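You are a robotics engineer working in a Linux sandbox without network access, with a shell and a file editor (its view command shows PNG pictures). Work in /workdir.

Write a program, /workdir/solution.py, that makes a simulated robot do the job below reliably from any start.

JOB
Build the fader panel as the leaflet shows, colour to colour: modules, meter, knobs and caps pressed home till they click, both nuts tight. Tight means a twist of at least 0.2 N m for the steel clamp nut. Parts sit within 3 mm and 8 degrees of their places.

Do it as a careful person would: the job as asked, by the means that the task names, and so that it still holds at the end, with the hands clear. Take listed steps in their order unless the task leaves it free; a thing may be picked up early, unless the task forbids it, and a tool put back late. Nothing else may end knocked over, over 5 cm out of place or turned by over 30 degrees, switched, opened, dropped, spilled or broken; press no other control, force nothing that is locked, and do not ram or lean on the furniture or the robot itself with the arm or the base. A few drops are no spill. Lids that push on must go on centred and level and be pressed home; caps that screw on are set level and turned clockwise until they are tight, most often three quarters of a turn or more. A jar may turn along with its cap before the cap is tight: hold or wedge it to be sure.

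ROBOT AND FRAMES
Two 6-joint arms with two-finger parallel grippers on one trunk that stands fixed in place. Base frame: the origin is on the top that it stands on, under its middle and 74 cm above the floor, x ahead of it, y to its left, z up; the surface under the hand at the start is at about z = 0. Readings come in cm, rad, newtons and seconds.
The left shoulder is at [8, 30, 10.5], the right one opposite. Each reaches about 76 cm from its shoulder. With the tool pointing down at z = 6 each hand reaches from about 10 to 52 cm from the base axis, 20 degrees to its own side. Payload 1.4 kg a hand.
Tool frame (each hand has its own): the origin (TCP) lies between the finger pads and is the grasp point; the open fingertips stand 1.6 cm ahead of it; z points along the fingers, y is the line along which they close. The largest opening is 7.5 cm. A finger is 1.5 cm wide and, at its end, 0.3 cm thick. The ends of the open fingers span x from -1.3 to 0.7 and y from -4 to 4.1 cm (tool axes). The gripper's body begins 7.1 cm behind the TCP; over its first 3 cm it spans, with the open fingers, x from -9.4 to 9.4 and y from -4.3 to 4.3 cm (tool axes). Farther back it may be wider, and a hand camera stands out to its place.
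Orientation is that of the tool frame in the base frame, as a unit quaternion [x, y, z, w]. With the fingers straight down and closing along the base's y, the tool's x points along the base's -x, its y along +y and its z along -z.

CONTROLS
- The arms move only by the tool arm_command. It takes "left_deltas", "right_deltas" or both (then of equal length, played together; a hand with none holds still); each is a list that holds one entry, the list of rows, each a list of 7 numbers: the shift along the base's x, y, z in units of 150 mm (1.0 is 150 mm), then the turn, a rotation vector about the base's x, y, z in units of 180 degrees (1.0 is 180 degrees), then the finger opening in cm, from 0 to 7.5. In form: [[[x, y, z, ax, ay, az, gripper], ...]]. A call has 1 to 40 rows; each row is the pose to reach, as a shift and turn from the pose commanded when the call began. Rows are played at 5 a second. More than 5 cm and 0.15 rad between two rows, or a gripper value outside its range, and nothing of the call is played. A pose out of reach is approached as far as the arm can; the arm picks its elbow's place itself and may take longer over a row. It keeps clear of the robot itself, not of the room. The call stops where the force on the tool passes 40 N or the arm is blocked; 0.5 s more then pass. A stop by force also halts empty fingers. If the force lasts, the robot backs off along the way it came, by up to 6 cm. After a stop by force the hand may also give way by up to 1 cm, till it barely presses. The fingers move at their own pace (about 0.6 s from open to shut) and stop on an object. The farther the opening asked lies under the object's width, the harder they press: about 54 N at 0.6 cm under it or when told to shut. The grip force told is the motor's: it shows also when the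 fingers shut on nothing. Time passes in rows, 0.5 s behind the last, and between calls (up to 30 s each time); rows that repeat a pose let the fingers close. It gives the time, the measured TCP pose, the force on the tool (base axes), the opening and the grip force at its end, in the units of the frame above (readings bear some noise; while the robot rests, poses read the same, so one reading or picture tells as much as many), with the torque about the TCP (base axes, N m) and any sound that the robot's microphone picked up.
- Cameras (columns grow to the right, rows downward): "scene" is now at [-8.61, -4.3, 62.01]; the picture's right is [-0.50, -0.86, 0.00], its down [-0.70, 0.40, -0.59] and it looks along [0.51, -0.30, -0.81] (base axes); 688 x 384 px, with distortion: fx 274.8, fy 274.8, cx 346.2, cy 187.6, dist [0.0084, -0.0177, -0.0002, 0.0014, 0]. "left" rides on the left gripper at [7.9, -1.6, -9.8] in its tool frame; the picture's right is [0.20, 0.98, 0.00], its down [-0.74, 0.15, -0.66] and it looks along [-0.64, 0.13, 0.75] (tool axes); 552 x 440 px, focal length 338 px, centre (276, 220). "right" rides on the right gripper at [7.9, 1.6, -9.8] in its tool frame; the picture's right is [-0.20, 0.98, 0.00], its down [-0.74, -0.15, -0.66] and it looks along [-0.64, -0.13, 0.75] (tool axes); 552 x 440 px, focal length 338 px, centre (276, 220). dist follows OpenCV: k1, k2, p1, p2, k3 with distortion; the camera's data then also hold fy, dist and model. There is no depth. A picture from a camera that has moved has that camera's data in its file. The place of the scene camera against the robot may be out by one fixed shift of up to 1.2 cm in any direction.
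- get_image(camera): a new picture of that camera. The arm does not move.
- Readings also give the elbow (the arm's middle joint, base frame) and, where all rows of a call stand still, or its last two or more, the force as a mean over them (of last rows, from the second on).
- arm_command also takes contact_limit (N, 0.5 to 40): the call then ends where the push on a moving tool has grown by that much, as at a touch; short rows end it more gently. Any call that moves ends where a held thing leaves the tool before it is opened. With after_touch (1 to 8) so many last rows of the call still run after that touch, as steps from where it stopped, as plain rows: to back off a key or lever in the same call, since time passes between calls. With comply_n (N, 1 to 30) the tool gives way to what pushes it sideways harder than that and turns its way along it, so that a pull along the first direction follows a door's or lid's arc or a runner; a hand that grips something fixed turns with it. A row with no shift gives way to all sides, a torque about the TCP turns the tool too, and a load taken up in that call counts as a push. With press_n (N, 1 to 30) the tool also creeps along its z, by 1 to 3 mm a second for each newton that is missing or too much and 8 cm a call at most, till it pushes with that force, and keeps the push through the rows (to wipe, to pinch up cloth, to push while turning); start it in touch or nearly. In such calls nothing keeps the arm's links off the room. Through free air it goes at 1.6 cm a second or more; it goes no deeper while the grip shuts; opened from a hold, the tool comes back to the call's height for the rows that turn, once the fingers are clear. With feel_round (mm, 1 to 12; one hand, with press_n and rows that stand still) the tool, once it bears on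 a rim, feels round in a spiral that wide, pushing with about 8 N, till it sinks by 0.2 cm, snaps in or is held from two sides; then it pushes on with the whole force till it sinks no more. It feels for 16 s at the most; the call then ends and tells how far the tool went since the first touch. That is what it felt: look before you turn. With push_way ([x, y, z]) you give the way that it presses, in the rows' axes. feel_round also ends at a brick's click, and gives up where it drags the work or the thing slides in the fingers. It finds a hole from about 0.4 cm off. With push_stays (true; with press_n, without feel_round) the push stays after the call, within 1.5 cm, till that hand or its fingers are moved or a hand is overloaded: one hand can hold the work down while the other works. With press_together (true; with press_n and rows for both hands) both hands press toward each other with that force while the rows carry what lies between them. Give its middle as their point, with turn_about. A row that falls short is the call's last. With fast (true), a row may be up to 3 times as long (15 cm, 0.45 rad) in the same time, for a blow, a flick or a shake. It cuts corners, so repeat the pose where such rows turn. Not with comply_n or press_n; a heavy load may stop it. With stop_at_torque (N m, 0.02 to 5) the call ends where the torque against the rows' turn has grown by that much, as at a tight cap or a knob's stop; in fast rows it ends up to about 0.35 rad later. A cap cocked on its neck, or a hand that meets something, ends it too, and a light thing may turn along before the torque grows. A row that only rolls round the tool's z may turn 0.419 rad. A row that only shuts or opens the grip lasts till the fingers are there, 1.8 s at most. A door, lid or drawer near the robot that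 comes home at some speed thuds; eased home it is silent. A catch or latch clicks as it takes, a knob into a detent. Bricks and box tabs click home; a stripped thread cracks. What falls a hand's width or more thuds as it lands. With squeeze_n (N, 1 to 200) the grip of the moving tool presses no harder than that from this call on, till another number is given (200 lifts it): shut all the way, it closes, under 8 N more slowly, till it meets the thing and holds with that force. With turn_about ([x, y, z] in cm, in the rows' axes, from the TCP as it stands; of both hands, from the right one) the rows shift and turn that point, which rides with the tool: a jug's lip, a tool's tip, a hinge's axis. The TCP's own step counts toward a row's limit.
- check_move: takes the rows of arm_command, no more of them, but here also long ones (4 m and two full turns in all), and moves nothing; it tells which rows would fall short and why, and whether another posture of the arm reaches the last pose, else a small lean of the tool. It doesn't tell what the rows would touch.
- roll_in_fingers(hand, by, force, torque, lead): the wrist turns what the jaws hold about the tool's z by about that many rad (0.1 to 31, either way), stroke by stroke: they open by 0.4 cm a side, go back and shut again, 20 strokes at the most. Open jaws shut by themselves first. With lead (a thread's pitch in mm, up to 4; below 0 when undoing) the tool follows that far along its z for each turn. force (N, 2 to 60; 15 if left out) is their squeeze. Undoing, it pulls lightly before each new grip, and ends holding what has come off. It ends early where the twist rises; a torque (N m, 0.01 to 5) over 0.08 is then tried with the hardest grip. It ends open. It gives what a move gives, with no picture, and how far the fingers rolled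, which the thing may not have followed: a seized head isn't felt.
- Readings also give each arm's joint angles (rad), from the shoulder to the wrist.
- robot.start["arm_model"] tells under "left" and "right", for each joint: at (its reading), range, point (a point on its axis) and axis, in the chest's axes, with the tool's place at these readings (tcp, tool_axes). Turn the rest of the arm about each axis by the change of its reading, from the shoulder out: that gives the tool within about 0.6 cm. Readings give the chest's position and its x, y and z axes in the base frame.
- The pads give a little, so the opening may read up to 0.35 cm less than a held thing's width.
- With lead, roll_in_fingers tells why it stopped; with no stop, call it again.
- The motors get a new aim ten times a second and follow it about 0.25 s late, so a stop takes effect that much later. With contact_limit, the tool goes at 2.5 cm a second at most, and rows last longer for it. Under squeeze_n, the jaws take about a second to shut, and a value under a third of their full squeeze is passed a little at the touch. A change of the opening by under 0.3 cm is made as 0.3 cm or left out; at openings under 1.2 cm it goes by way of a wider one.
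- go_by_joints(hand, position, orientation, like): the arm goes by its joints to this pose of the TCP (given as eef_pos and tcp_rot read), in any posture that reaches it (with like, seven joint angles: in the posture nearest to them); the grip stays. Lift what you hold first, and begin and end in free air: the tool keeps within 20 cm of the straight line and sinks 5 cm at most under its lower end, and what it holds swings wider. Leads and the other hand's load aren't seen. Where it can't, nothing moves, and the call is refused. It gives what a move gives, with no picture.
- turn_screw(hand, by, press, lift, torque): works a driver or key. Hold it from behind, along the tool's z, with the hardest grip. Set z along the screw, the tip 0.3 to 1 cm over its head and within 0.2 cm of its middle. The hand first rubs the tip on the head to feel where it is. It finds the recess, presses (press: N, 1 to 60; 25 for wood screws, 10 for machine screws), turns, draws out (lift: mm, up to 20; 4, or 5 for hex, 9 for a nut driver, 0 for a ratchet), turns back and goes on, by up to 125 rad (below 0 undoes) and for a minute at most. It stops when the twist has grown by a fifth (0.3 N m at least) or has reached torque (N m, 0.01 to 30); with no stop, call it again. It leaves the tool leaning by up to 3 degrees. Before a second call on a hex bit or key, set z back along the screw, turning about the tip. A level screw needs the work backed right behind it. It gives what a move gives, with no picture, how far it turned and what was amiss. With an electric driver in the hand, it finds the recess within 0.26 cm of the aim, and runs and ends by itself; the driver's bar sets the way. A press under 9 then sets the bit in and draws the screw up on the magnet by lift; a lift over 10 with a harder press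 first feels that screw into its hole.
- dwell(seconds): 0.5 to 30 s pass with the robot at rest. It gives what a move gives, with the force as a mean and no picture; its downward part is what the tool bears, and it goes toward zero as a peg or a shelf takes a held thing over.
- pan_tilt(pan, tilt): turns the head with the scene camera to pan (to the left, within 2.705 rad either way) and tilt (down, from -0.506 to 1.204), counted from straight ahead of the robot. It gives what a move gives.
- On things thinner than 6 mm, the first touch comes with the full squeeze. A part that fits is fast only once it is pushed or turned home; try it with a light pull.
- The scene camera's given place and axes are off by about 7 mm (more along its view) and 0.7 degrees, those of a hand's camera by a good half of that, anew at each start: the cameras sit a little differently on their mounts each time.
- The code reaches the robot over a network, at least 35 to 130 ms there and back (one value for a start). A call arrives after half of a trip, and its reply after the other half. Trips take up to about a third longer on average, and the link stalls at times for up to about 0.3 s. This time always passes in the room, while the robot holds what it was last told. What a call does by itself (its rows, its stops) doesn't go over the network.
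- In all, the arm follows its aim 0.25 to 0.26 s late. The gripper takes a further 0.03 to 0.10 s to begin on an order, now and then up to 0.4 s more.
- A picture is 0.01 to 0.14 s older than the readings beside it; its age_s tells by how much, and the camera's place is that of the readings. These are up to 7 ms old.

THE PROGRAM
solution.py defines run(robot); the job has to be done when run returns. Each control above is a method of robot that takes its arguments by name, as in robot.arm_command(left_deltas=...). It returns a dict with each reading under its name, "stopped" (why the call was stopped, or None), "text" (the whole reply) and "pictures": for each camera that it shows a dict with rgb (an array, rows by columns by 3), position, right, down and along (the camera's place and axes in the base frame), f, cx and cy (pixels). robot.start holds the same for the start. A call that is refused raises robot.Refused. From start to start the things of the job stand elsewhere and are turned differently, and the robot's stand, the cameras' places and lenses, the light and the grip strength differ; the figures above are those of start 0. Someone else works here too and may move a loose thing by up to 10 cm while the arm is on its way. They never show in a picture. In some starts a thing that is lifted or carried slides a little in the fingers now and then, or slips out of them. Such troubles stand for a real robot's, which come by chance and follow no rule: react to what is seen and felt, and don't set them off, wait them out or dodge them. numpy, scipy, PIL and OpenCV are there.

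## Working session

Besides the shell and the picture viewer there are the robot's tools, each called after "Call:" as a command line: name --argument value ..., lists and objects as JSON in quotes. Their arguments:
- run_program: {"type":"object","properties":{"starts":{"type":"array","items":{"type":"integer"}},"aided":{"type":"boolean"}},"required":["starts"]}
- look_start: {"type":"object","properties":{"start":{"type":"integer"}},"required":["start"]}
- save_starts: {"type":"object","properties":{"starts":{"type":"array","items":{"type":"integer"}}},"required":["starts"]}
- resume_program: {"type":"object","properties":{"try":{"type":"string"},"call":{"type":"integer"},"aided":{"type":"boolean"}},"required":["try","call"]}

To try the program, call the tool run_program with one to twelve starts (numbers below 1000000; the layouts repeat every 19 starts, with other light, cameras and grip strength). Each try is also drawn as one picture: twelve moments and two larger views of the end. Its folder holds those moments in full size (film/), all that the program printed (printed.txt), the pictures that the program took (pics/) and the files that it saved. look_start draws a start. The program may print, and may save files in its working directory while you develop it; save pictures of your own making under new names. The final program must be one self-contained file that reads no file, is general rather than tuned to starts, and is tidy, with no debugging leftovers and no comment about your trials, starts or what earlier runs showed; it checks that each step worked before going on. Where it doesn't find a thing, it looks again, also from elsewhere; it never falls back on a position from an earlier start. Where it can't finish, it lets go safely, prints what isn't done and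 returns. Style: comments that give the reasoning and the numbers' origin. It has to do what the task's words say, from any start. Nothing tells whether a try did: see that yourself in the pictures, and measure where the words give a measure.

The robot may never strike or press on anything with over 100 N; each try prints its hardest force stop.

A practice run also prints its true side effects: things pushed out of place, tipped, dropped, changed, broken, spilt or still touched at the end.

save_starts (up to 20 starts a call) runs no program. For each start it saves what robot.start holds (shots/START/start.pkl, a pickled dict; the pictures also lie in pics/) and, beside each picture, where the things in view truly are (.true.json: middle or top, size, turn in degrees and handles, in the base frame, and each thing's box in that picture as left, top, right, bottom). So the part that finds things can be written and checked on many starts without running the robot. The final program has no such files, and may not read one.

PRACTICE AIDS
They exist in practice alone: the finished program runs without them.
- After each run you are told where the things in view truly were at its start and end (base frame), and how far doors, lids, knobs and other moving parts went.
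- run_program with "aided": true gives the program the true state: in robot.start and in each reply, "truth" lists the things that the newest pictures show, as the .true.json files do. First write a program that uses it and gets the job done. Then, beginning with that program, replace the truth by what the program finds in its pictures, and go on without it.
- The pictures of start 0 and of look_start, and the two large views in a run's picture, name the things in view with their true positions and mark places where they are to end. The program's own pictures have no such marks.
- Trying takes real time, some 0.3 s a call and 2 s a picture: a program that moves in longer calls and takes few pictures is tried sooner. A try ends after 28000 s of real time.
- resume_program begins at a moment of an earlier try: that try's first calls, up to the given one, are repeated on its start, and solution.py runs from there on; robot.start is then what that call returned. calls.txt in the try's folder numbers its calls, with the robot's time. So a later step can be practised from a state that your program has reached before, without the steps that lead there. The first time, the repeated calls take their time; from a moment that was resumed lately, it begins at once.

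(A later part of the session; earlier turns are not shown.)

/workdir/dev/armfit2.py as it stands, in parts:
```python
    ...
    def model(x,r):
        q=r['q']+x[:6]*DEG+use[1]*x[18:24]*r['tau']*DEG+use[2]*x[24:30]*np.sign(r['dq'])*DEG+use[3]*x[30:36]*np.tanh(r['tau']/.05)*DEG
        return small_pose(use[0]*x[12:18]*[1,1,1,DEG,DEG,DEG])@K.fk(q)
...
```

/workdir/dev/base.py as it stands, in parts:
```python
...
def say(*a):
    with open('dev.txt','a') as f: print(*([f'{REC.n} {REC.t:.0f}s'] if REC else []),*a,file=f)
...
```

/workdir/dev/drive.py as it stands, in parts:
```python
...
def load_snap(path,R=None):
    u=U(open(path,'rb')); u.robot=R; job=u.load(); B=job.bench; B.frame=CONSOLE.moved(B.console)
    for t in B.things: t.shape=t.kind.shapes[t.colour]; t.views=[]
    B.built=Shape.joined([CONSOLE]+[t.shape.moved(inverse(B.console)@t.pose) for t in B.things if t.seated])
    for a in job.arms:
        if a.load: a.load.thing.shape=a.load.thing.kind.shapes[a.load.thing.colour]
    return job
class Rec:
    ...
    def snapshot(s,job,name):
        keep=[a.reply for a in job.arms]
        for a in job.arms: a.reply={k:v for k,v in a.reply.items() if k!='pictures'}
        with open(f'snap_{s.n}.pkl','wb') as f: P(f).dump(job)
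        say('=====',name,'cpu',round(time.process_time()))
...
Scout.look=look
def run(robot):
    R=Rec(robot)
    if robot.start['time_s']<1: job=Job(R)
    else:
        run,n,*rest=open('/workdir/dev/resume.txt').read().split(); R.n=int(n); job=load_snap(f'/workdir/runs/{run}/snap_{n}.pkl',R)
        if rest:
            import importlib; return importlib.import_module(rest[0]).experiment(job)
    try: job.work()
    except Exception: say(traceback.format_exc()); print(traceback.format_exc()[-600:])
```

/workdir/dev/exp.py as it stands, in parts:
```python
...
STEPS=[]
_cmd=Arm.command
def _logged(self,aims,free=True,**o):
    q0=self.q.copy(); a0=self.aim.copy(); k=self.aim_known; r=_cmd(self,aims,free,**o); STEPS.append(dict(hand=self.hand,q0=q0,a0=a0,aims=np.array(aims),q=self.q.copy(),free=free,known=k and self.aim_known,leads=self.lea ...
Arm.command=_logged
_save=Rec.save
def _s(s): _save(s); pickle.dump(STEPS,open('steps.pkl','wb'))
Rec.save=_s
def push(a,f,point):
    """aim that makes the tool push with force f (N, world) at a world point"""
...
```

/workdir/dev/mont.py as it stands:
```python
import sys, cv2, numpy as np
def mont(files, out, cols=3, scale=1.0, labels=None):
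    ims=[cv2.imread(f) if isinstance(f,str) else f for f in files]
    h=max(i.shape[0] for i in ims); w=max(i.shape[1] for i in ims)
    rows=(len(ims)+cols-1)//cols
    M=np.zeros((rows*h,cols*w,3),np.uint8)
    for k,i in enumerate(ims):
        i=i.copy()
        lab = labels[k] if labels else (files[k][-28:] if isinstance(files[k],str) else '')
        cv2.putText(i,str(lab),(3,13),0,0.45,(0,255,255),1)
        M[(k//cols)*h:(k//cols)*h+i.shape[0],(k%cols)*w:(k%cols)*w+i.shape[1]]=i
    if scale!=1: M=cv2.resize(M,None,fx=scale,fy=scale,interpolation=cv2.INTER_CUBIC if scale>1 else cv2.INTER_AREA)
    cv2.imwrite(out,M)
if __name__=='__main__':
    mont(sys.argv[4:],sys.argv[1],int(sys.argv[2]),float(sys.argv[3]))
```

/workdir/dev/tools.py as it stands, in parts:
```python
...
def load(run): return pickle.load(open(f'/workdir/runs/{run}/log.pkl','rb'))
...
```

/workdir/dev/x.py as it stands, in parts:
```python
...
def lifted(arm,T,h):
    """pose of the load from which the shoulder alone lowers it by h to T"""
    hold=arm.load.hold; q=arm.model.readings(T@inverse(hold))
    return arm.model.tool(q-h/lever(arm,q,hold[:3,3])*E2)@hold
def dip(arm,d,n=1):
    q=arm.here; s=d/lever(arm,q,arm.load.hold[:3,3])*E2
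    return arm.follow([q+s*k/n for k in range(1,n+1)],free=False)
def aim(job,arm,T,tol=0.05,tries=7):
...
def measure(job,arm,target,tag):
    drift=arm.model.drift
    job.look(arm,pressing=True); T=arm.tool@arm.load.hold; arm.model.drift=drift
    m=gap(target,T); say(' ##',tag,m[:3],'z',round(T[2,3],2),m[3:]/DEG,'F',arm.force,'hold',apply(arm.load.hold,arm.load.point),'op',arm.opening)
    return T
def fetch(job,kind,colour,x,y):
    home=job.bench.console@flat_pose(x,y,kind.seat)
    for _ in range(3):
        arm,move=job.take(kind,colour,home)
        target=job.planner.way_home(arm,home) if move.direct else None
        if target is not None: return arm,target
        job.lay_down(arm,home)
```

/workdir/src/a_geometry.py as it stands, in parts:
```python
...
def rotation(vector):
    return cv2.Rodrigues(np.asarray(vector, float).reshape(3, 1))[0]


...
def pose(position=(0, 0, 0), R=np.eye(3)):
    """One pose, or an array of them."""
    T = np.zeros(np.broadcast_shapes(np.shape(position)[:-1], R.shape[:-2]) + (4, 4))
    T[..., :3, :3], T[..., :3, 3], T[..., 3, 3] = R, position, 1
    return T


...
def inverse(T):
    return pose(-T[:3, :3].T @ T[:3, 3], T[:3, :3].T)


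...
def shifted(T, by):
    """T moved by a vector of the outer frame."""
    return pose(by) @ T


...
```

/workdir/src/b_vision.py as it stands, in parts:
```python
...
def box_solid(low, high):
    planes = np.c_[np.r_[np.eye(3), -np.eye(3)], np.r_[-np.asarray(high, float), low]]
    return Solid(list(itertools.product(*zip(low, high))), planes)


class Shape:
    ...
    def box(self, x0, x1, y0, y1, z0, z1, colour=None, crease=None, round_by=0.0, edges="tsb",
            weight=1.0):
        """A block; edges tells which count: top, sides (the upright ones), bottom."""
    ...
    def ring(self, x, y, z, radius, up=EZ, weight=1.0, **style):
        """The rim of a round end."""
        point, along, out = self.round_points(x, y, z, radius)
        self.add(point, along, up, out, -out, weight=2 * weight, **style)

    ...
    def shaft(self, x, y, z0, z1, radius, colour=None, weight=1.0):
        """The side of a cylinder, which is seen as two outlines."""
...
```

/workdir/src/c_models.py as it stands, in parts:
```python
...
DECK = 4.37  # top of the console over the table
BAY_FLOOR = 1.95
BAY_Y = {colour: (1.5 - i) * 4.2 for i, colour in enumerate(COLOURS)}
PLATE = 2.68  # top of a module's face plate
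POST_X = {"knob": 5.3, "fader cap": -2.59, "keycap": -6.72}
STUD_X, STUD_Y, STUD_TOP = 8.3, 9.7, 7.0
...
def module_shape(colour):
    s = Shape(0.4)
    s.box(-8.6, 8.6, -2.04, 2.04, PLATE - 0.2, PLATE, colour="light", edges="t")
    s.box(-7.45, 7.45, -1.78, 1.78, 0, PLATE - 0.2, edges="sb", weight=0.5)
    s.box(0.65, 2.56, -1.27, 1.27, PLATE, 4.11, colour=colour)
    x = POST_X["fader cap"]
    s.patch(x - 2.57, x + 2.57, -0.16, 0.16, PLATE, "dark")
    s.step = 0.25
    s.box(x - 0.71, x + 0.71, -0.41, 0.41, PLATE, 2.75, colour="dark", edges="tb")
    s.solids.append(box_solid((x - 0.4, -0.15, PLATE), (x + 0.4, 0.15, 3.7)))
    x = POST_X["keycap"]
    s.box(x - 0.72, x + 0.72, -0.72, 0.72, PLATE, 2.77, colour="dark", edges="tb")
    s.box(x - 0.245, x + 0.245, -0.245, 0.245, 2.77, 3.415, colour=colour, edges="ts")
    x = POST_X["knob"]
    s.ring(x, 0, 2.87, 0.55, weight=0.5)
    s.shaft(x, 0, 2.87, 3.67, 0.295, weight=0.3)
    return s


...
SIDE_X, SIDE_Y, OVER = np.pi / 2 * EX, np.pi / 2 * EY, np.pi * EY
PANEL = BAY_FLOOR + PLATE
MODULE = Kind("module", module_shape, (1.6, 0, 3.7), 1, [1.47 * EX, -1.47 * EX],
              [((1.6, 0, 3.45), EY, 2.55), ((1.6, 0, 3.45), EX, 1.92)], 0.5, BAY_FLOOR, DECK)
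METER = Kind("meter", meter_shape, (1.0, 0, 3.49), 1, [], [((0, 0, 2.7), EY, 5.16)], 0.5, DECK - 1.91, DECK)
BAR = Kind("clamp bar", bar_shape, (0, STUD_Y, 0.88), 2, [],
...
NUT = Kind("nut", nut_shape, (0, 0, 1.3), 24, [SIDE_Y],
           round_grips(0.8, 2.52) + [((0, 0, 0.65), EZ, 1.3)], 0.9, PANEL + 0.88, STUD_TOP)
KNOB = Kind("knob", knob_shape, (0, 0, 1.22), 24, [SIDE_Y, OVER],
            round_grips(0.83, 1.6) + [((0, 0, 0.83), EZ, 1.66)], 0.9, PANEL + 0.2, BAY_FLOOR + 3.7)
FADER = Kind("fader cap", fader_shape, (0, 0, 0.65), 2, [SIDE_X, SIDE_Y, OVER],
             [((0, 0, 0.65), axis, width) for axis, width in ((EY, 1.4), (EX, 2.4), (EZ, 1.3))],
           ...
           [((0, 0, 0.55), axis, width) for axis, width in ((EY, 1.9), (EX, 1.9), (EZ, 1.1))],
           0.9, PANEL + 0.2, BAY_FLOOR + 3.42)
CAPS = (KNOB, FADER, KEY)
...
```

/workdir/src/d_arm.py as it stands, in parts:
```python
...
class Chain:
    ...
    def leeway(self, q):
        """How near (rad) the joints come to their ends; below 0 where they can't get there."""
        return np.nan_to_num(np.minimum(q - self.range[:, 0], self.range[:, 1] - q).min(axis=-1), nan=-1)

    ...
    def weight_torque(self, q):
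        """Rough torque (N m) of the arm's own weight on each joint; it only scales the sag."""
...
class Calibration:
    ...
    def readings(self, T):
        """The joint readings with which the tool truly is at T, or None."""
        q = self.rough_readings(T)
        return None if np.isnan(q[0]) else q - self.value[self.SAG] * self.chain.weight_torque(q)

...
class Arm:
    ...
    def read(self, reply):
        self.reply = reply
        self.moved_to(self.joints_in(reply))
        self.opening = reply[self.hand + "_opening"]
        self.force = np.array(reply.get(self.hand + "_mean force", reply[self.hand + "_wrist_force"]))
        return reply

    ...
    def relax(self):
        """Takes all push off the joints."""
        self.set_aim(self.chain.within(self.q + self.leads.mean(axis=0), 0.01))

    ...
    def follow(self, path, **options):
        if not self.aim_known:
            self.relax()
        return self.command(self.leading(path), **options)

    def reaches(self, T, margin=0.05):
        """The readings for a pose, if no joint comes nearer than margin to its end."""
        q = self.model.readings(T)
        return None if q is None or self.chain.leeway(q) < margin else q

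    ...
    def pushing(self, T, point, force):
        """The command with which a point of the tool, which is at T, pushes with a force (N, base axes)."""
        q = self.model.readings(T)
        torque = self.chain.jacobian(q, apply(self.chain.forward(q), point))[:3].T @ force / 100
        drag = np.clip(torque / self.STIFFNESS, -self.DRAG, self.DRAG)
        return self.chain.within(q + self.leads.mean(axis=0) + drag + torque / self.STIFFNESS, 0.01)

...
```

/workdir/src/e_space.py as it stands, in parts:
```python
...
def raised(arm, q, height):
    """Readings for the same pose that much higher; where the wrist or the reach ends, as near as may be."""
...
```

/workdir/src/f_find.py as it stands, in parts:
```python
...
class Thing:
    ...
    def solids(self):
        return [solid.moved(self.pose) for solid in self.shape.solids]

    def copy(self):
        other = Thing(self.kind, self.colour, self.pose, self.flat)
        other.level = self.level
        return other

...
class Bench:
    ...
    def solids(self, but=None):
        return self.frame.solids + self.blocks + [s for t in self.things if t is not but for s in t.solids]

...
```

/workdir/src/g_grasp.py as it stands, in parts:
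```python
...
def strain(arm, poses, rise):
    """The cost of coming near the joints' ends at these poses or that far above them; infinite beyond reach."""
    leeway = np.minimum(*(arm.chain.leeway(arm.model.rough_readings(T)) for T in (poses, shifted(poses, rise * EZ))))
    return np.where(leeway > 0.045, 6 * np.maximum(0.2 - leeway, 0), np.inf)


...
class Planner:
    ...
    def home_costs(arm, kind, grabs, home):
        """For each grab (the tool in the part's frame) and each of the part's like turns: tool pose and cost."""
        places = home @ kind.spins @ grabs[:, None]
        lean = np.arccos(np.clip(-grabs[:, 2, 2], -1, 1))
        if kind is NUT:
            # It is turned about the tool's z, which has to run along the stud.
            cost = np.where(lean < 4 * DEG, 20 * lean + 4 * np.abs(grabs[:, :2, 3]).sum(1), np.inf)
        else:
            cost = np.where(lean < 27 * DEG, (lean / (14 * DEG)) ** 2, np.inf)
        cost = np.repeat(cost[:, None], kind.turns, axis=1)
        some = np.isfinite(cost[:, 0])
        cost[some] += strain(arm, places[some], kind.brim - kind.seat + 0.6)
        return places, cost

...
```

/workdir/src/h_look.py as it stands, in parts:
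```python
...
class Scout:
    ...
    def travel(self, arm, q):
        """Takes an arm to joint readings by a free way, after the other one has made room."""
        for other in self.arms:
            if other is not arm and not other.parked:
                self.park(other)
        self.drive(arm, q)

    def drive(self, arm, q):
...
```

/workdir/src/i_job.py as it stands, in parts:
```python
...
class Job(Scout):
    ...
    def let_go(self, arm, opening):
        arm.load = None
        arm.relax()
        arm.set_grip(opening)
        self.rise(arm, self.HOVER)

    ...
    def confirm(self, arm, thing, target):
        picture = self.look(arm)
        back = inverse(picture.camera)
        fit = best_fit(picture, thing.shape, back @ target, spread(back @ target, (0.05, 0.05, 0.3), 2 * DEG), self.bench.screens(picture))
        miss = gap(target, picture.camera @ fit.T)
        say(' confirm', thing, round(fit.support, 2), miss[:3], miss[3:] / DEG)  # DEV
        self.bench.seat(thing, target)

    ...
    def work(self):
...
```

View /workdir/view/a.png

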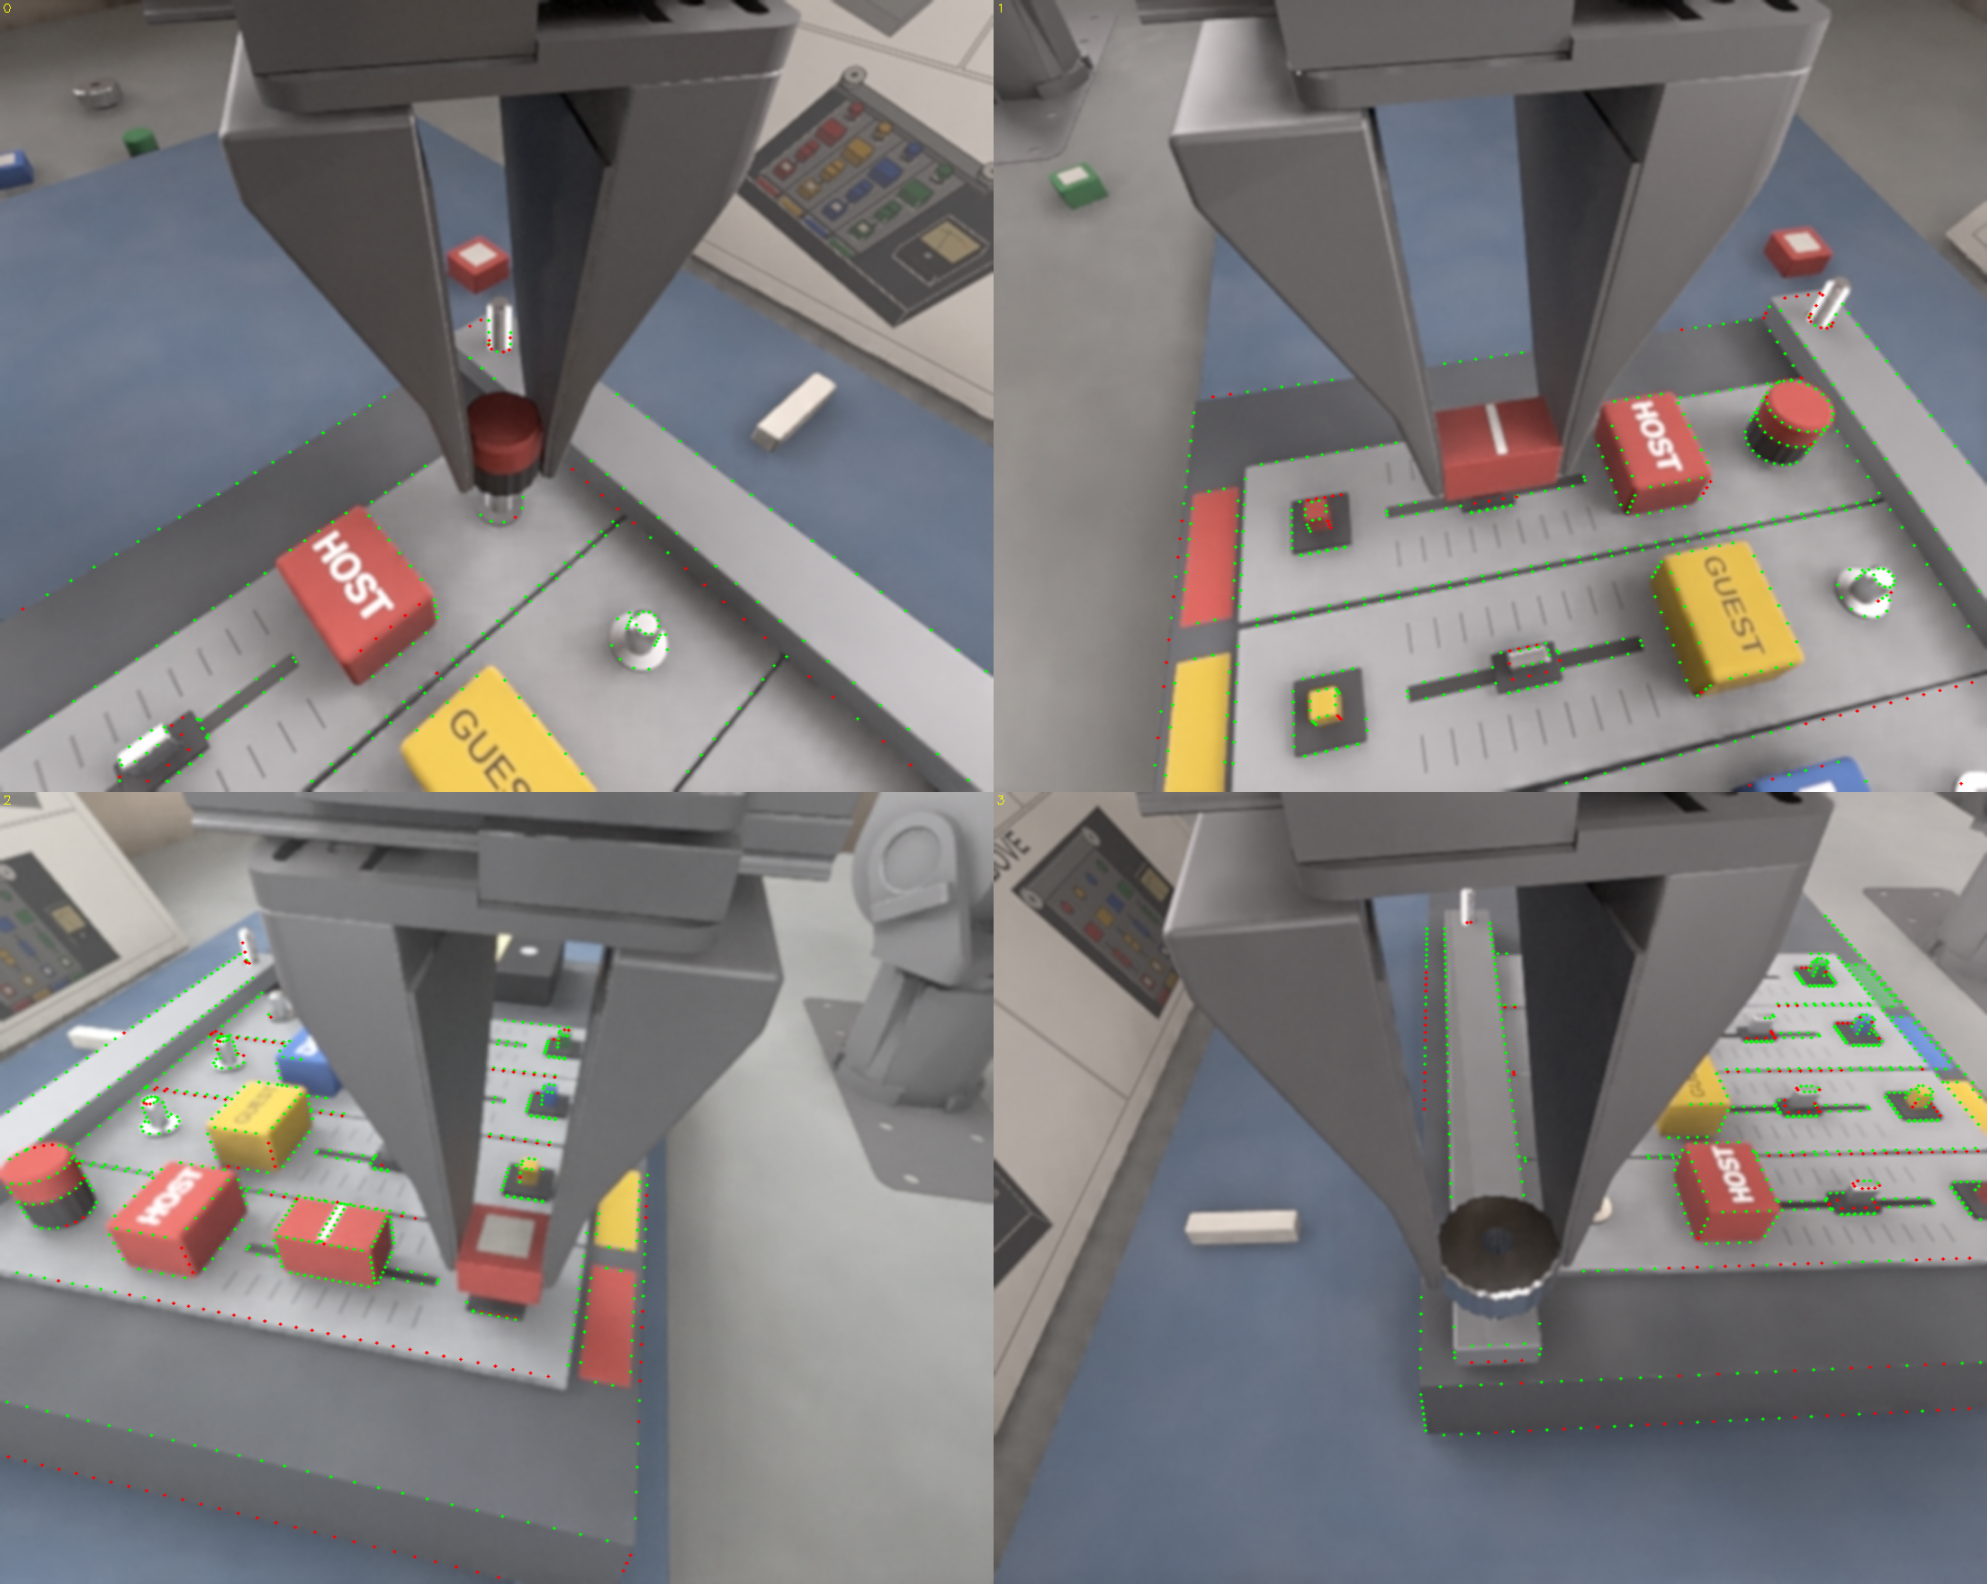

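```bash
cd /workdir; python3 - <<'EOF'
s=open('src/c_models.py').read()
s=s.replace('''BAY_FLOOR = 1.95
''','''BAY_FLOOR = 1.95
MODULE_SEAT = 2.055  # a module hangs by its face plate, just clear of the floor
''')
s=s.replace('''s.box(-8.6, 8.6, -2.04, 2.04, PLATE - 0.2, PLATE, colour="light", edges="t")
    s.box(-7.45, 7.45, -1.78, 1.78, 0, PLATE - 0.2, edges="sb", weight=0.5)''','''s.box(-8.58, 8.58, -2.035, 2.035, PLATE - 0.31, PLATE, colour="light", edges="tb")
    s.box(-7.45, 7.45, -1.78, 1.78, 0, PLATE - 0.31, edges="sb", weight=0.5)''')
s=s.replace('''s.box(x - 0.71, x + 0.71, -0.41, 0.41, PLATE, 2.75, colour="dark", edges="tb")
    s.solids.append(box_solid((x - 0.4, -0.15, PLATE), (x + 0.4, 0.15, 3.7)))''','''s.box(x - 0.7, x + 0.7, -0.405, 0.405, PLATE, 2.73, colour="dark", edges="tb")
    s.box(x - 0.375, x + 0.375, -0.145, 0.145, 2.73, 3.57, edges="t", weight=0.3)''')
s=s.replace('''s.box(x - 0.72, x + 0.72, -0.72, 0.72, PLATE, 2.77, colour="dark", edges="tb")
    s.box(x - 0.245, x + 0.245, -0.245, 0.245, 2.77, 3.415, colour=colour, edges="ts")''','''s.box(x - 0.712, x + 0.712, -0.712, 0.712, PLATE, 2.73, colour="dark", edges="tb")
    s.box(x - 0.241, x + 0.241, -0.241, 0.241, 2.73, 3.425, colour=colour, edges="ts")''')
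s=s.replace('''s.ring(x, 0, 2.87, 0.55, weight=0.5)
    s.shaft(x, 0, 2.87, 3.67, 0.295, weight=0.3)''','''s.ring(x, 0, 2.87, 0.56, weight=0.5)
    s.shaft(x, 0, 2.87, 3.7, 0.295, weight=0.3)''')
s=s.replace("PANEL = BAY_FLOOR + PLATE","PANEL = MODULE_SEAT + PLATE")
s=s.replace("0.5, BAY_FLOOR, DECK)","0.5, MODULE_SEAT, DECK)")
s=s.replace("0.5, DECK - 1.91, DECK)","0.5, 2.52, DECK)")
s=s.replace("0.9, PANEL + 0.2, BAY_FLOOR + 3.7)\nFADER","0.9, 4.98, 5.82)\nFADER").replace("0.9, PANEL + 0.2, BAY_FLOOR + 3.7)\nKEY","0.9, 4.92, 5.65)\nKEY").replace("0.9, PANEL + 0.2, BAY_FLOOR + 3.42)","0.9, 4.94, 5.5)")
open('src/c_models.py','w').write(s)
s=open('src/g_grasp.py').read()
a=s.index("        if kind is NUT:\n            # It is turned"); b=s.index("        return places, cost")
s=s[:a]+'''        cost = np.where(lean < 27 * DEG, (lean / ((28 if kind is NUT else 14) * DEG)) ** 2, np.inf)
        cost = np.repeat(cost[:, None], kind.turns, axis=1)
        some = np.isfinite(cost[:, 0])
        cost[some] += strain(arm, places[some], kind.brim - kind.seat + 0.6)
        if kind is NUT:
            # The first stroke has to start the thread, so it needs room to turn clockwise.
            free = [np.isfinite(np.roll(cost, k, axis=1)) for k in range(1, 13)]
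            cost += 0.3 * (12 - np.cumprod(free, axis=0).sum(axis=0))
'''+s[b:]
open('src/g_grasp.py','w').write(s)
s=open('dev/drive.py').read()
s=s.replace("def run(robot):",'''_cmd=Arm.command
def command(self,aims,free=True,**o):
    rec=dict(n=self.robot.n,hand=self.hand,aim0=self.aim.copy(),q0=self.q.copy(),side0=self.side.copy(),aims=np.array(aims),free=free,known=self.aim_known,leads=self.leads.copy(),t0=self.robot.t,o=o)
    r=_cmd(self,aims,free,**o); rec.update(q1=self.q.copy(),t1=self.robot.t,force=self.force,tau=self.chain.weight_torque(self.q),stopped=r['stopped'])
    with open('moves.pkl','ab') as f: pickle.dump(rec,f)
    return r
Arm.command=command
def run(robot):''')
s=s.replace("    B.built=Shape","    for t in B.things:\n        if t.seated: t.pose[2,3]=t.kind.seat\n    B.built=Shape")
s=s.replace("""import importlib; return importlib.import_module(rest[0]).experiment(job)
    try: job.work()""","""import importlib; job.work=lambda: importlib.import_module(rest[0]).experiment(job)
    try: job.work()""")
open('dev/drive.py','w').write(s)
EOF
sed -n '/^PANEL/,/^CAPS/p' src/c_models.py
cat > dev/x2.py <<'EOF'
from x import *
def spun(T,a): return pose(T[:3,3],rotation(a*EZ)@T[:3,:3])
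def experiment(job):
    for a in job.arms: del a.model.sightings[12:]
    arm,target=fetch(job,NUT,None,STUD_X,STUD_Y); load=arm.load
    at=shifted(target,(7.0-target[2,3])*EZ)
    ok=[a for a in np.arange(-4,4,.2) if arm.reaches(spun(at,a)@inverse(load.hold),0.05) is not None]
    say('reach',np.round(ok,1))
    job.travel(arm, raised(arm, arm.model.readings(at @ inverse(load.hold)), 1.2))
    aim(job,arm,lifted(arm,at,0.3))
    for k in range(3):
        dip(arm,0.5,1); T=measure(job,arm,target,'dipped'); say(arm.q)
    job.robot.snapshot(job,'nut on')
    for k in range(7):
        path=[arm.model.readings(shifted(spun(pose(np.r_[at[:2,3],T[2,3]],at[:3,:3]),-(k*.5+j*.1)),-0.4*EZ)@inverse(load.hold)) for j in range(1,6)]
        if any(q is None or arm.chain.leeway(q)<.03 for q in path): break
        r=arm.follow(path,free=False); T=measure(job,arm,target,f'turned {k}'); say(r['right_wrist_torque'],arm.q)
    job.robot.snapshot(job,'nut turned')
    arm.command([arm.pushing(shifted(arm.tool,0*EZ),load.hold[:3,3],3*EZ)],free=False); measure(job,arm,target,'pulled')
    arm.relax(); measure(job,arm,target,'relaxed')
    job.let_go(arm,3.6); job.confirm(arm,load.thing,shifted(target,(T[2,3]-target[2,3])*EZ))
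EOF
```

```text
PANEL = MODULE_SEAT + PLATE
MODULE = Kind("module", module_shape, (1.6, 0, 3.7), 1, [1.47 * EX, -1.47 * EX],
              [((1.6, 0, 3.45), EY, 2.55), ((1.6, 0, 3.45), EX, 1.92)], 0.5, MODULE_SEAT, DECK)
METER = Kind("meter", meter_shape, (1.0, 0, 3.49), 1, [], [((0, 0, 2.7), EY, 5.16)], 0.5, 2.52, DECK)
BAR = Kind("clamp bar", bar_shape, (0, STUD_Y, 0.88), 2, [],
           [((0, y, 0.44), EX, 2.0) for y in (0, 1.5, -1.5)], 0.25, PANEL, STUD_TOP)
NUT = Kind("nut", nut_shape, (0, 0, 1.3), 24, [SIDE_Y],
           round_grips(0.8, 2.52) + [((0, 0, 0.65), EZ, 1.3)], 0.9, PANEL + 0.88, STUD_TOP)
KNOB = Kind("knob", knob_shape, (0, 0, 1.22), 24, [SIDE_Y, OVER],
            round_grips(0.83, 1.6) + [((0, 0, 0.83), EZ, 1.66)], 0.9, 4.98, 5.82)
FADER = Kind("fader cap", fader_shape, (0, 0, 0.65), 2, [SIDE_X, SIDE_Y, OVER],
             [((0, 0, 0.65), axis, width) for axis, width in ((EY, 1.4), (EX, 2.4), (EZ, 1.3))],
             0.9, 4.92, 5.65)
KEY = Kind("keycap", key_shape, (0, 0, 0.55), 4, [SIDE_Y, OVER],
           [((0, 0, 0.55), axis, width) for axis, width in ((EY, 1.9), (EX, 1.9), (EZ, 1.1))],
           0.9, 4.94, 5.5)
CAPS = (KNOB, FADER, KEY)
```

Call:
resume_program --try "015_start6" --call 252

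```text
start 6: the program ran to its end; ended at 302 s after 45 calls; force stops 0; side effects: fp nut1 is still touched; picture: runs/019_start6/film.png
truly, at the start (base frame, cm): module clamp bar middle [46.5, -13.5, 2.3], turned -90.0 degrees; red channel module middle [29.5, -36.5, 3.1], turned -90.0 degrees; red fader cap middle [11.4, 4.1, 0.7], turned -107.0 degrees; red square keycap middle [43.5, 3.5, 1.6], turned -90.0 degrees; yellow channel module middle [29.5, -44.5, 3.1], turned -90.0 degrees; yellow gain knob middle [49.2, 22.3, 1.9], turned -147.0 degrees; yellow fader cap middle [42.5, -39.1, 1.7], turned -45.0 degrees; blue channel module middle [29.5, 11.5, 3.1], turned -90.0 degrees; blue gain knob middle [16.8, -50.7, 0.8], turned 92.0 degrees; blue square keycap middle [30.7, 27.5, 0.6], turned 167.0 degrees; green channel module middle [29.5, 3.5, 3.1], turned -90.0 degrees; green gain knob middle [36.9, 24.5, 0.9], turned 93.0 degrees; green fader cap middle [46.1, -52.5, 1.7], turned 33.0 degrees; green square keycap middle [11.4, 16.3, 0.6], turned 30.0 degrees; needle meter middle [45.7, -30.5, 2.8], turned -90.0 degrees; steel clamp nut middle [37.5, 33.8, 0.7], turned 110.0 degrees
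truly, at the end (base frame, cm): module clamp bar middle [38.3, -13.4, 5.2], turned 90.0 degrees; red channel module middle [30.0, -7.2, 4.1], turned -90.0 degrees; red gain knob middle [28.5, -52.5, 1.9], turned -90.0 degrees; red fader cap middle [11.4, 4.1, 0.7], turned -107.0 degrees; red square keycap middle [43.5, 3.5, 1.6], turned -90.0 degrees; yellow channel module middle [30.0, -11.4, 4.1], turned -90.0 degrees; yellow gain knob middle [49.2, 22.3, 1.9], turned -147.0 degrees; yellow square keycap middle [38.5, -54.1, 1.6], turned -124.0 degrees; blue channel module middle [30.0, -15.6, 4.1], turned -90.0 degrees; blue gain knob middle [16.8, -50.7, 0.8], turned 92.0 degrees; blue fader cap middle [33.2, -51.8, 1.7], turned -118.0 degrees; blue square keycap middle [30.7, 27.5, 0.6], turned 167.0 degrees; green channel module middle [30.0, -19.8, 4.1], turned -90.0 degrees; green gain knob middle [36.9, 24.5, 0.9], turned 93.0 degrees; green fader cap middle [46.1, -52.5, 1.7], turned 33.0 degrees; green square keycap middle [11.4, 16.3, 0.6], turned 30.0 degrees
~~~~~~~~^^
  File "/workdir/dev/drive.py", line 59, in <lambda>
    import importlib; job.work=lambda: importlib.import_module(rest[0]).experiment(job)
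                                       ~~~~~~~~~~~~~~~~~~~~~~~~~~~~~~~~~~~~~~~~~~~^^^^^
  File "/workdir/dev/x2.py", line 13, in experiment
    job.robot.snapshot(job,'nut on')
    ~~~~~~~~~~~~~~~~~~^^^^^^^^^^^^^^
  File "/workdir/dev/drive.py", line 29, in snapshot
    with open(f'snap_{s.n}.pkl','wb') as f: P(f).dump(job)
                                            ~~~~~~~~~^^^^^
AttributeError: Can't get local object 'run.<locals>.<lambda>'
```

```bash
cd /workdir; python3 - <<'EOF'
s=open('dev/drive.py').read()
s=s.replace("import importlib; job.work=lambda: importlib.import_module(rest[0]).experiment(job)","import importlib; Job.work=importlib.import_module(rest[0]).experiment")
open('dev/drive.py','w').write(s)
EOF
cut -c1-230 runs/019_start6/dev.txt | head -40
```

```text
252 0s  plan nut [ 47.55 -45.31   1.65] 1 0.25 True ('right', True, 0.3, 6, 4.12)
254 272s    look right free 0.82 28
254 272s  plan nut [ 47.35 -45.07   1.67] 0 0.38 True ('right', True, 0.2, 6, 4.12)
258 276s  at pick [-0.04  0.04 -0.03] [-0.3  0.  -0.8]
259 277s  gripped 2.44 2.52
261 278s    look right free 0.97 22 load 0.94 [ 0.06 -0.02  0.98] [ 0.1  -0.09 -0.01]
261 278s reach [-3.2 -3.  -2.8 -2.6 -2.4 -2.2 -2.  -1.8 -1.6 -1.4 -1.2 -1.  -0.8 -0.6 -0.4 -0.2  0.   0.2  0.4  0.6  0.8  3.2  3.4  3.6  3.8]
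263 282s    look right 0.64 224 3.3 [-0.12  0.09  0.07] [0.05 0.02 0.19] load 0.91 [0.09 0.   0.92] [ 0.06 -0.36 -0.01]
263 282s   aim [-0.77  0.29  0.86] [-0.77  1.11  1.12]
269 286s    look right free 0.59 226 load 0.91 [ 0.03 -0.01  0.97] [ 0.04 -0.38 -0.01]
269 286s   aim [ 0.07 -0.06  0.01] [0.62 0.46 0.18]
271 287s    look right 0.62 217 2.5 [ 0.04 -0.11 -0.06] [-0.18  0.05  0.05] load 0.9 [ 0.03 -0.01  0.97] [ 0.12 -0.45 -0.01]
271 287s   aim [ 0.   -0.1  -0.07] [ 0.72  0.69 -0.3 ]
276 290s    look right 0.67 219 1.6 [ 0.06 -0.07 -0.01] [-0.05 -0.04 -0.02] load 0.92 [ 0.03 -0.01  0.97] [ 0.11 -0.48 -0.01]
276 290s   aim [-0.01 -0.08 -0.06] [ 0.89  0.86 -0.07]
281 293s    look right 0.67 208 0.7 [-0.01 -0.01  0.02] [ 0.01  0.02 -0.04] load 0.93 [ 0.04 -0.    0.96] [ 0.11 -0.51 -0.01]
281 293s   aim [-0.08  0.02  0.12] [1.29 0.86 0.27]
286 296s    look right 0.66 209 1.8 [-0.02 -0.1  -0.06] [-0.14  0.12 -0.04] load 0.93 [0.05 0.   0.93] [ 0.18 -0.38 -0.02]
286 296s   aim [-0.06 -0.05 -0.11] [ 0.8   0.93 -0.34]
291 300s    look right 0.65 211 1.1 [-0.01 -0.05 -0.03] [-0.07  0.06 -0.04] load 0.94 [0.05 0.   0.94] [ 0.07 -0.46 -0.01]
291 300s   aim [0.02 0.   0.1 ] [1.1  0.73 0.56]
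293 301s    look right 0.65 208 0.3 [-0.04 -0.03  0.02] [ 0.12 -0.1  -0.06] load 0.91 [0.03 0.   0.96] [ 0.04 -0.94 -0.  ]
293 301s  ## dipped [-0.01  0.06  1.31] z 6.92 [1.56 0.95 0.54] F [-4.  -2.5 -1.9] hold [0.03 0.   0.96] op 2.44
293 301s [ 0.72  0.63  1.13  1.35  1.44 -1.17]
295 302s    look right 0.69 201 0.6 [-0.01  0.02  0.07] [ 0.47 -0.23 -0.04] load 0.95 [0.04 0.   0.95] [ 0.   -1.48  0.  ]
295 302s  ## dipped [-0.06  0.12  0.68] z 6.29 [1.88 1.82 0.54] F [-4.4 -2.6 -2.2] hold [0.04 0.   0.95] op 2.44
295 302s [ 0.72  0.64  1.13  1.34  1.44 -1.17]
297 302s    look right 0.67 203 0.5 [-0.01  0.02  0.08] [ 0.36 -0.2  -0.07] load 0.94 [0.03 0.01 0.98] [ 0.53 -0.93 -0.05]
297 302s  ## dipped [-0.06  0.11  0.58] z 6.19 [1.32 1.27 0.51] F [-4.3 -4.7  0.8] hold [0.03 0.01 0.98] op 2.44
297 302s [ 0.72  0.65  1.13  1.34  1.44 -1.17]
297 302s Traceback (most recent call last):
  File "/workdir/dev/drive.py", line 60, in run
    try: job.work()
         ~~~~~~~~^^
  File "/workdir/dev/drive.py", line 59, in <lambda>
    import importlib; job.work=lambda: importlib.import_module(rest[0]).experiment(job)
                                       ~~~~~~~~~~~~~~~~~~~~~~~~~~~~~~~~~~~~~~~~~~~^^^^^
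  File "/workdir/dev/x2.py", line 13, in experiment
    job.robot.snapshot(job,'nut on')
    ~~~~~~~~~~~~~~~~~~^^^^^^^^^^^^^^
```

Call:
resume_program --try "015_start6" --call 252

```text
start 6: the program ran to its end; ended at 306 s after 46 calls; force stops 0; side effects: none; picture: runs/020_start6/film.png
truly, at the start (base frame, cm): module clamp bar middle [46.5, -13.5, 2.3], turned -90.0 degrees; red channel module middle [29.5, -36.5, 3.1], turned -90.0 degrees; red fader cap middle [11.4, 4.1, 0.7], turned -107.0 degrees; red square keycap middle [43.5, 3.5, 1.6], turned -90.0 degrees; yellow channel module middle [29.5, -44.5, 3.1], turned -90.0 degrees; yellow gain knob middle [49.2, 22.3, 1.9], turned -147.0 degrees; yellow fader cap middle [42.5, -39.1, 1.7], turned -45.0 degrees; blue channel module middle [29.5, 11.5, 3.1], turned -90.0 degrees; blue gain knob middle [16.8, -50.7, 0.8], turned 92.0 degrees; blue square keycap middle [30.7, 27.5, 0.6], turned 167.0 degrees; green channel module middle [29.5, 3.5, 3.1], turned -90.0 degrees; green gain knob middle [36.9, 24.5, 0.9], turned 93.0 degrees; green fader cap middle [46.1, -52.5, 1.7], turned 33.0 degrees; green square keycap middle [11.4, 16.3, 0.6], turned 30.0 degrees; needle meter middle [45.7, -30.5, 2.8], turned -90.0 degrees; steel clamp nut middle [37.5, 33.8, 0.7], turned 110.0 degrees
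truly, at the end (base frame, cm): module clamp bar middle [38.3, -13.4, 5.2], turned 90.0 degrees; red channel module middle [30.0, -7.2, 4.1], turned -90.0 degrees; red gain knob middle [28.5, -52.5, 1.9], turned -90.0 degrees; red fader cap middle [11.4, 4.1, 0.7], turned -107.0 degrees; red square keycap middle [43.5, 3.5, 1.6], turned -90.0 degrees; yellow channel module middle [30.0, -11.4, 4.1], turned -90.0 degrees; yellow gain knob middle [49.2, 22.3, 1.9], turned -147.0 degrees; yellow fader cap middle [42.5, -39.1, 1.7], turned -45.0 degrees; yellow square keycap middle [38.5, -54.1, 1.6], turned -124.0 degrees; blue channel module middle [30.0, -15.6, 4.1], turned -90.0 degrees; blue gain knob middle [16.8, -50.7, 0.8], turned 92.0 degrees; blue fader cap middle [33.2, -51.8, 1.7], turned -118.0 degrees; blue square keycap middle [30.7, 27.5, 0.6], turned 167.0 degrees; green channel module middle [30.0, -19.8, 4.1], turned -90.0 degrees; green gain knob middle [36.9, 24.5, 0.9], turned 93.0 degrees; green square keycap middle [11.4, 16.3, 0.6], turned 30.0 degrees
```

```bash
cd /workdir; cut -c1-230 runs/020_start6/dev.txt | sed -n '8,80p'; ns=$(grep "##" runs/020_start6/dev.txt | awk '{printf "%s,",$1}'); last=$(tail -1 runs/020_start6/dev.txt | awk '{print $1}'); python3 dev/v.py 020_start6 $ns$last 70 2.5 5
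```

```text
261 280s    look right 0.6 218 4.1 [-0.17  0.11  0.05] [0.04 0.07 0.24] load 0.87 [ 0.05 -0.    0.94] [-0.76 -0.45  0.07]
261 280s   aim [-0.81  0.34  0.93] [-0.58  1.29  0.81]
267 284s    look right 0.61 205 3.1 [ 0.05 -0.12 -0.09] [-0.18  0.03  0.1 ] load 0.91 [ 0.05 -0.    0.92] [-0.56 -0.22  0.06]
267 284s   aim [ 0.26 -0.14 -0.05] [-0.14 -0.05 -0.78]
272 288s    look right free 0.6 192 load 0.89 [0.06 0.   0.92] [-0.53 -0.25  0.06]
272 288s   aim [-0.03  0.02 -0.04] [ 0.39  0.65 -0.7 ]
274 288s    look right 0.65 198 0.7 [-0.02  0.02  0.03] [ 0.3  -0.09  0.57] load 0.88 [0.07 0.01 0.9 ] [-0.5  -0.1   0.06]
274 288s  ## dipped [-0.04  0.04  1.43] z 7.04 [ 0.57  0.46 -0.08] F [-2.5 -1.6 -0.6] hold [0.07 0.01 0.9 ] op 2.44
274 288s [ 0.73  0.61  1.15  1.32  1.46 -1.15]
276 289s    look right 0.69 200 0.6 [-0.01  0.02  0.06] [ 0.27 -0.13  0.54] load 0.89 [0.04 0.   0.94] [-0.53 -0.34  0.06]
276 289s  ## dipped [-0.06  0.05  1.15] z 6.76 [ 0.49  0.8  -0.1 ] F [-2.6 -1.6 -0.1] hold [0.04 0.   0.94] op 2.44
276 289s [ 0.73  0.62  1.15  1.32  1.46 -1.15]
278 290s    look right 0.69 200 0.7 [-0.02  0.01  0.01] [ 0.37 -0.11  0.56] load 0.86 [0.04 0.   0.94] [-0.55 -0.36  0.06]
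278 290s  ## dipped [-0.07  0.04  1.02] z 6.63 [ 0.52  0.93 -0.09] F [-1.1 -0.9 -0.4] hold [0.04 0.   0.94] op 2.44
278 290s [ 0.73  0.62  1.15  1.32  1.46 -1.15]
278 290s ===== nut on cpu 2
280 292s    look right 0.8 123 1.3 [-0.1   0.13 -0.06] [ 0.08 -1.18  0.26] load 0.86 [0.07 0.   0.94] [ 0.18 -0.09 -0.02]
280 292s  ## turned 0 [-0.06  0.1   0.58] z 6.19 [  0.39  -1.61 -27.04] F [-4.5 -3.9 -3. ] hold [0.07 0.   0.94] op 2.42
280 292s [0.02, 0.1, 0.07] [ 0.72  0.64  1.13  1.28  1.5  -0.69]
282 294s    look right 0.83 117 0.7 [-0.09 -0.01 -0.03] [-0.61 -0.31  0.13] load 0.85 [ 0.04 -0.    0.98] [ 0.06 -0.23 -0.01]
282 294s  ## turned 1 [0.03 0.08 0.48] z 6.09 [  0.08  -0.69 -55.66] F [-3.1 -1.3 -0.6] hold [ 0.04 -0.    0.98] op 2.42
282 294s [-0.12, 0.01, 0.05] [ 0.69  0.67  1.09  1.28  1.54 -0.22]
284 295s    look right 0.79 136 1.1 [ 0.03  0.09 -0.08] [-0.74  0.79  0.13] load 0.94 [ 0.06 -0.    0.95] [-0.14 -0.31  0.01]
284 295s  ## turned 2 [0.06 0.05 0.44] z 6.05 [ -0.6    0.05 -84.46] F [3.3 2.9 1.6] hold [ 0.06 -0.    0.95] op 2.42
284 295s [-0.01, -0.02, 0.05] [0.66 0.66 1.1  1.28 1.59 0.25]
286 297s    look right 0.73 223 0.9 [ 0.04 -0.03 -0.11] [-0.81 -0.28  0.03] load 0.59 [0.06 0.   0.92] [-0.03 -0.65  0.  ]
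286 297s  ## turned 3 [ 0.07 -0.07  0.4 ] z 6.01 [   0.12   -1.32 -113.19] F [3.1 3.4 2.3] hold [0.06 0.   0.92] op 2.42
286 297s [0.04, -0.07, 0.05] [0.63 0.65 1.12 1.31 1.62 0.72]
288 299s    look right 0.66 432 0.3 [-0.    0.08  0.03] [-0.04  0.05  0.05] load 0.9 [ 0.05 -0.    0.94] [-0.1  -1.17  0.01]
288 299s  ## turned 4 [ 0.06 -0.02  0.56] z 6.18 [   1.01   -0.56 -141.78] F [4.  2.6 2.8] hold [ 0.05 -0.    0.94] op 2.42
288 299s [0.13, -0.09, 0.03] [0.61 0.61 1.19 1.32 1.64 1.2 ]
290 301s    look right 0.79 649 0.6 [-0.    0.07  0.05] [ 0.03 -0.15  0.56] load 0.87 [ 0.08 -0.01  0.94] [ 0.09 -1.14 -0.01]
290 301s  ## turned 5 [ 0.   -0.02  0.55] z 6.17 [   0.38    0.27 -170.27] F [3.2 3.  0.7] hold [ 0.08 -0.01  0.94] op 2.39
290 301s [0.16, -0.22, 0.07] [0.6  0.56 1.27 1.33 1.62 1.7 ]
290 301s ===== nut turned cpu 2
292 302s    look right 0.8 676 0.6 [-0.06 -0.03 -0.06] [-0.15  0.22 -0.42] load 0.87 [ 0.1  -0.    0.93] [ 0.05 -1.   -0.  ]
292 302s  ## pulled [ 0.   -0.01  0.56] z 6.17 [   0.07    0.51 -171.91] F [ 0.  -1.  -7.2] hold [ 0.1  -0.    0.93] op 2.39
294 303s    look right 0.8 669 0.3 [-0.01 -0.   -0.01] [-0.07  0.12 -0.25] load 0.86 [0.1  0.   0.92] [ 0.01 -1.03  0.  ]
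294 303s  ## relaxed [ 0.01 -0.01  0.56] z 6.17 [   0.13    0.49 -171.74] F [-1.1 -0.1 -3.4] hold [0.1  0.   0.92] op 2.39
298 306s    look right 0.8 863 2.6 [-0.02 -0.02 -0.03] [-0.01  0.07 -0.22]
298 306s  confirm nut 0.77 [0.03 0.02 0.07] [-0.01 -1.27  0.47]
```

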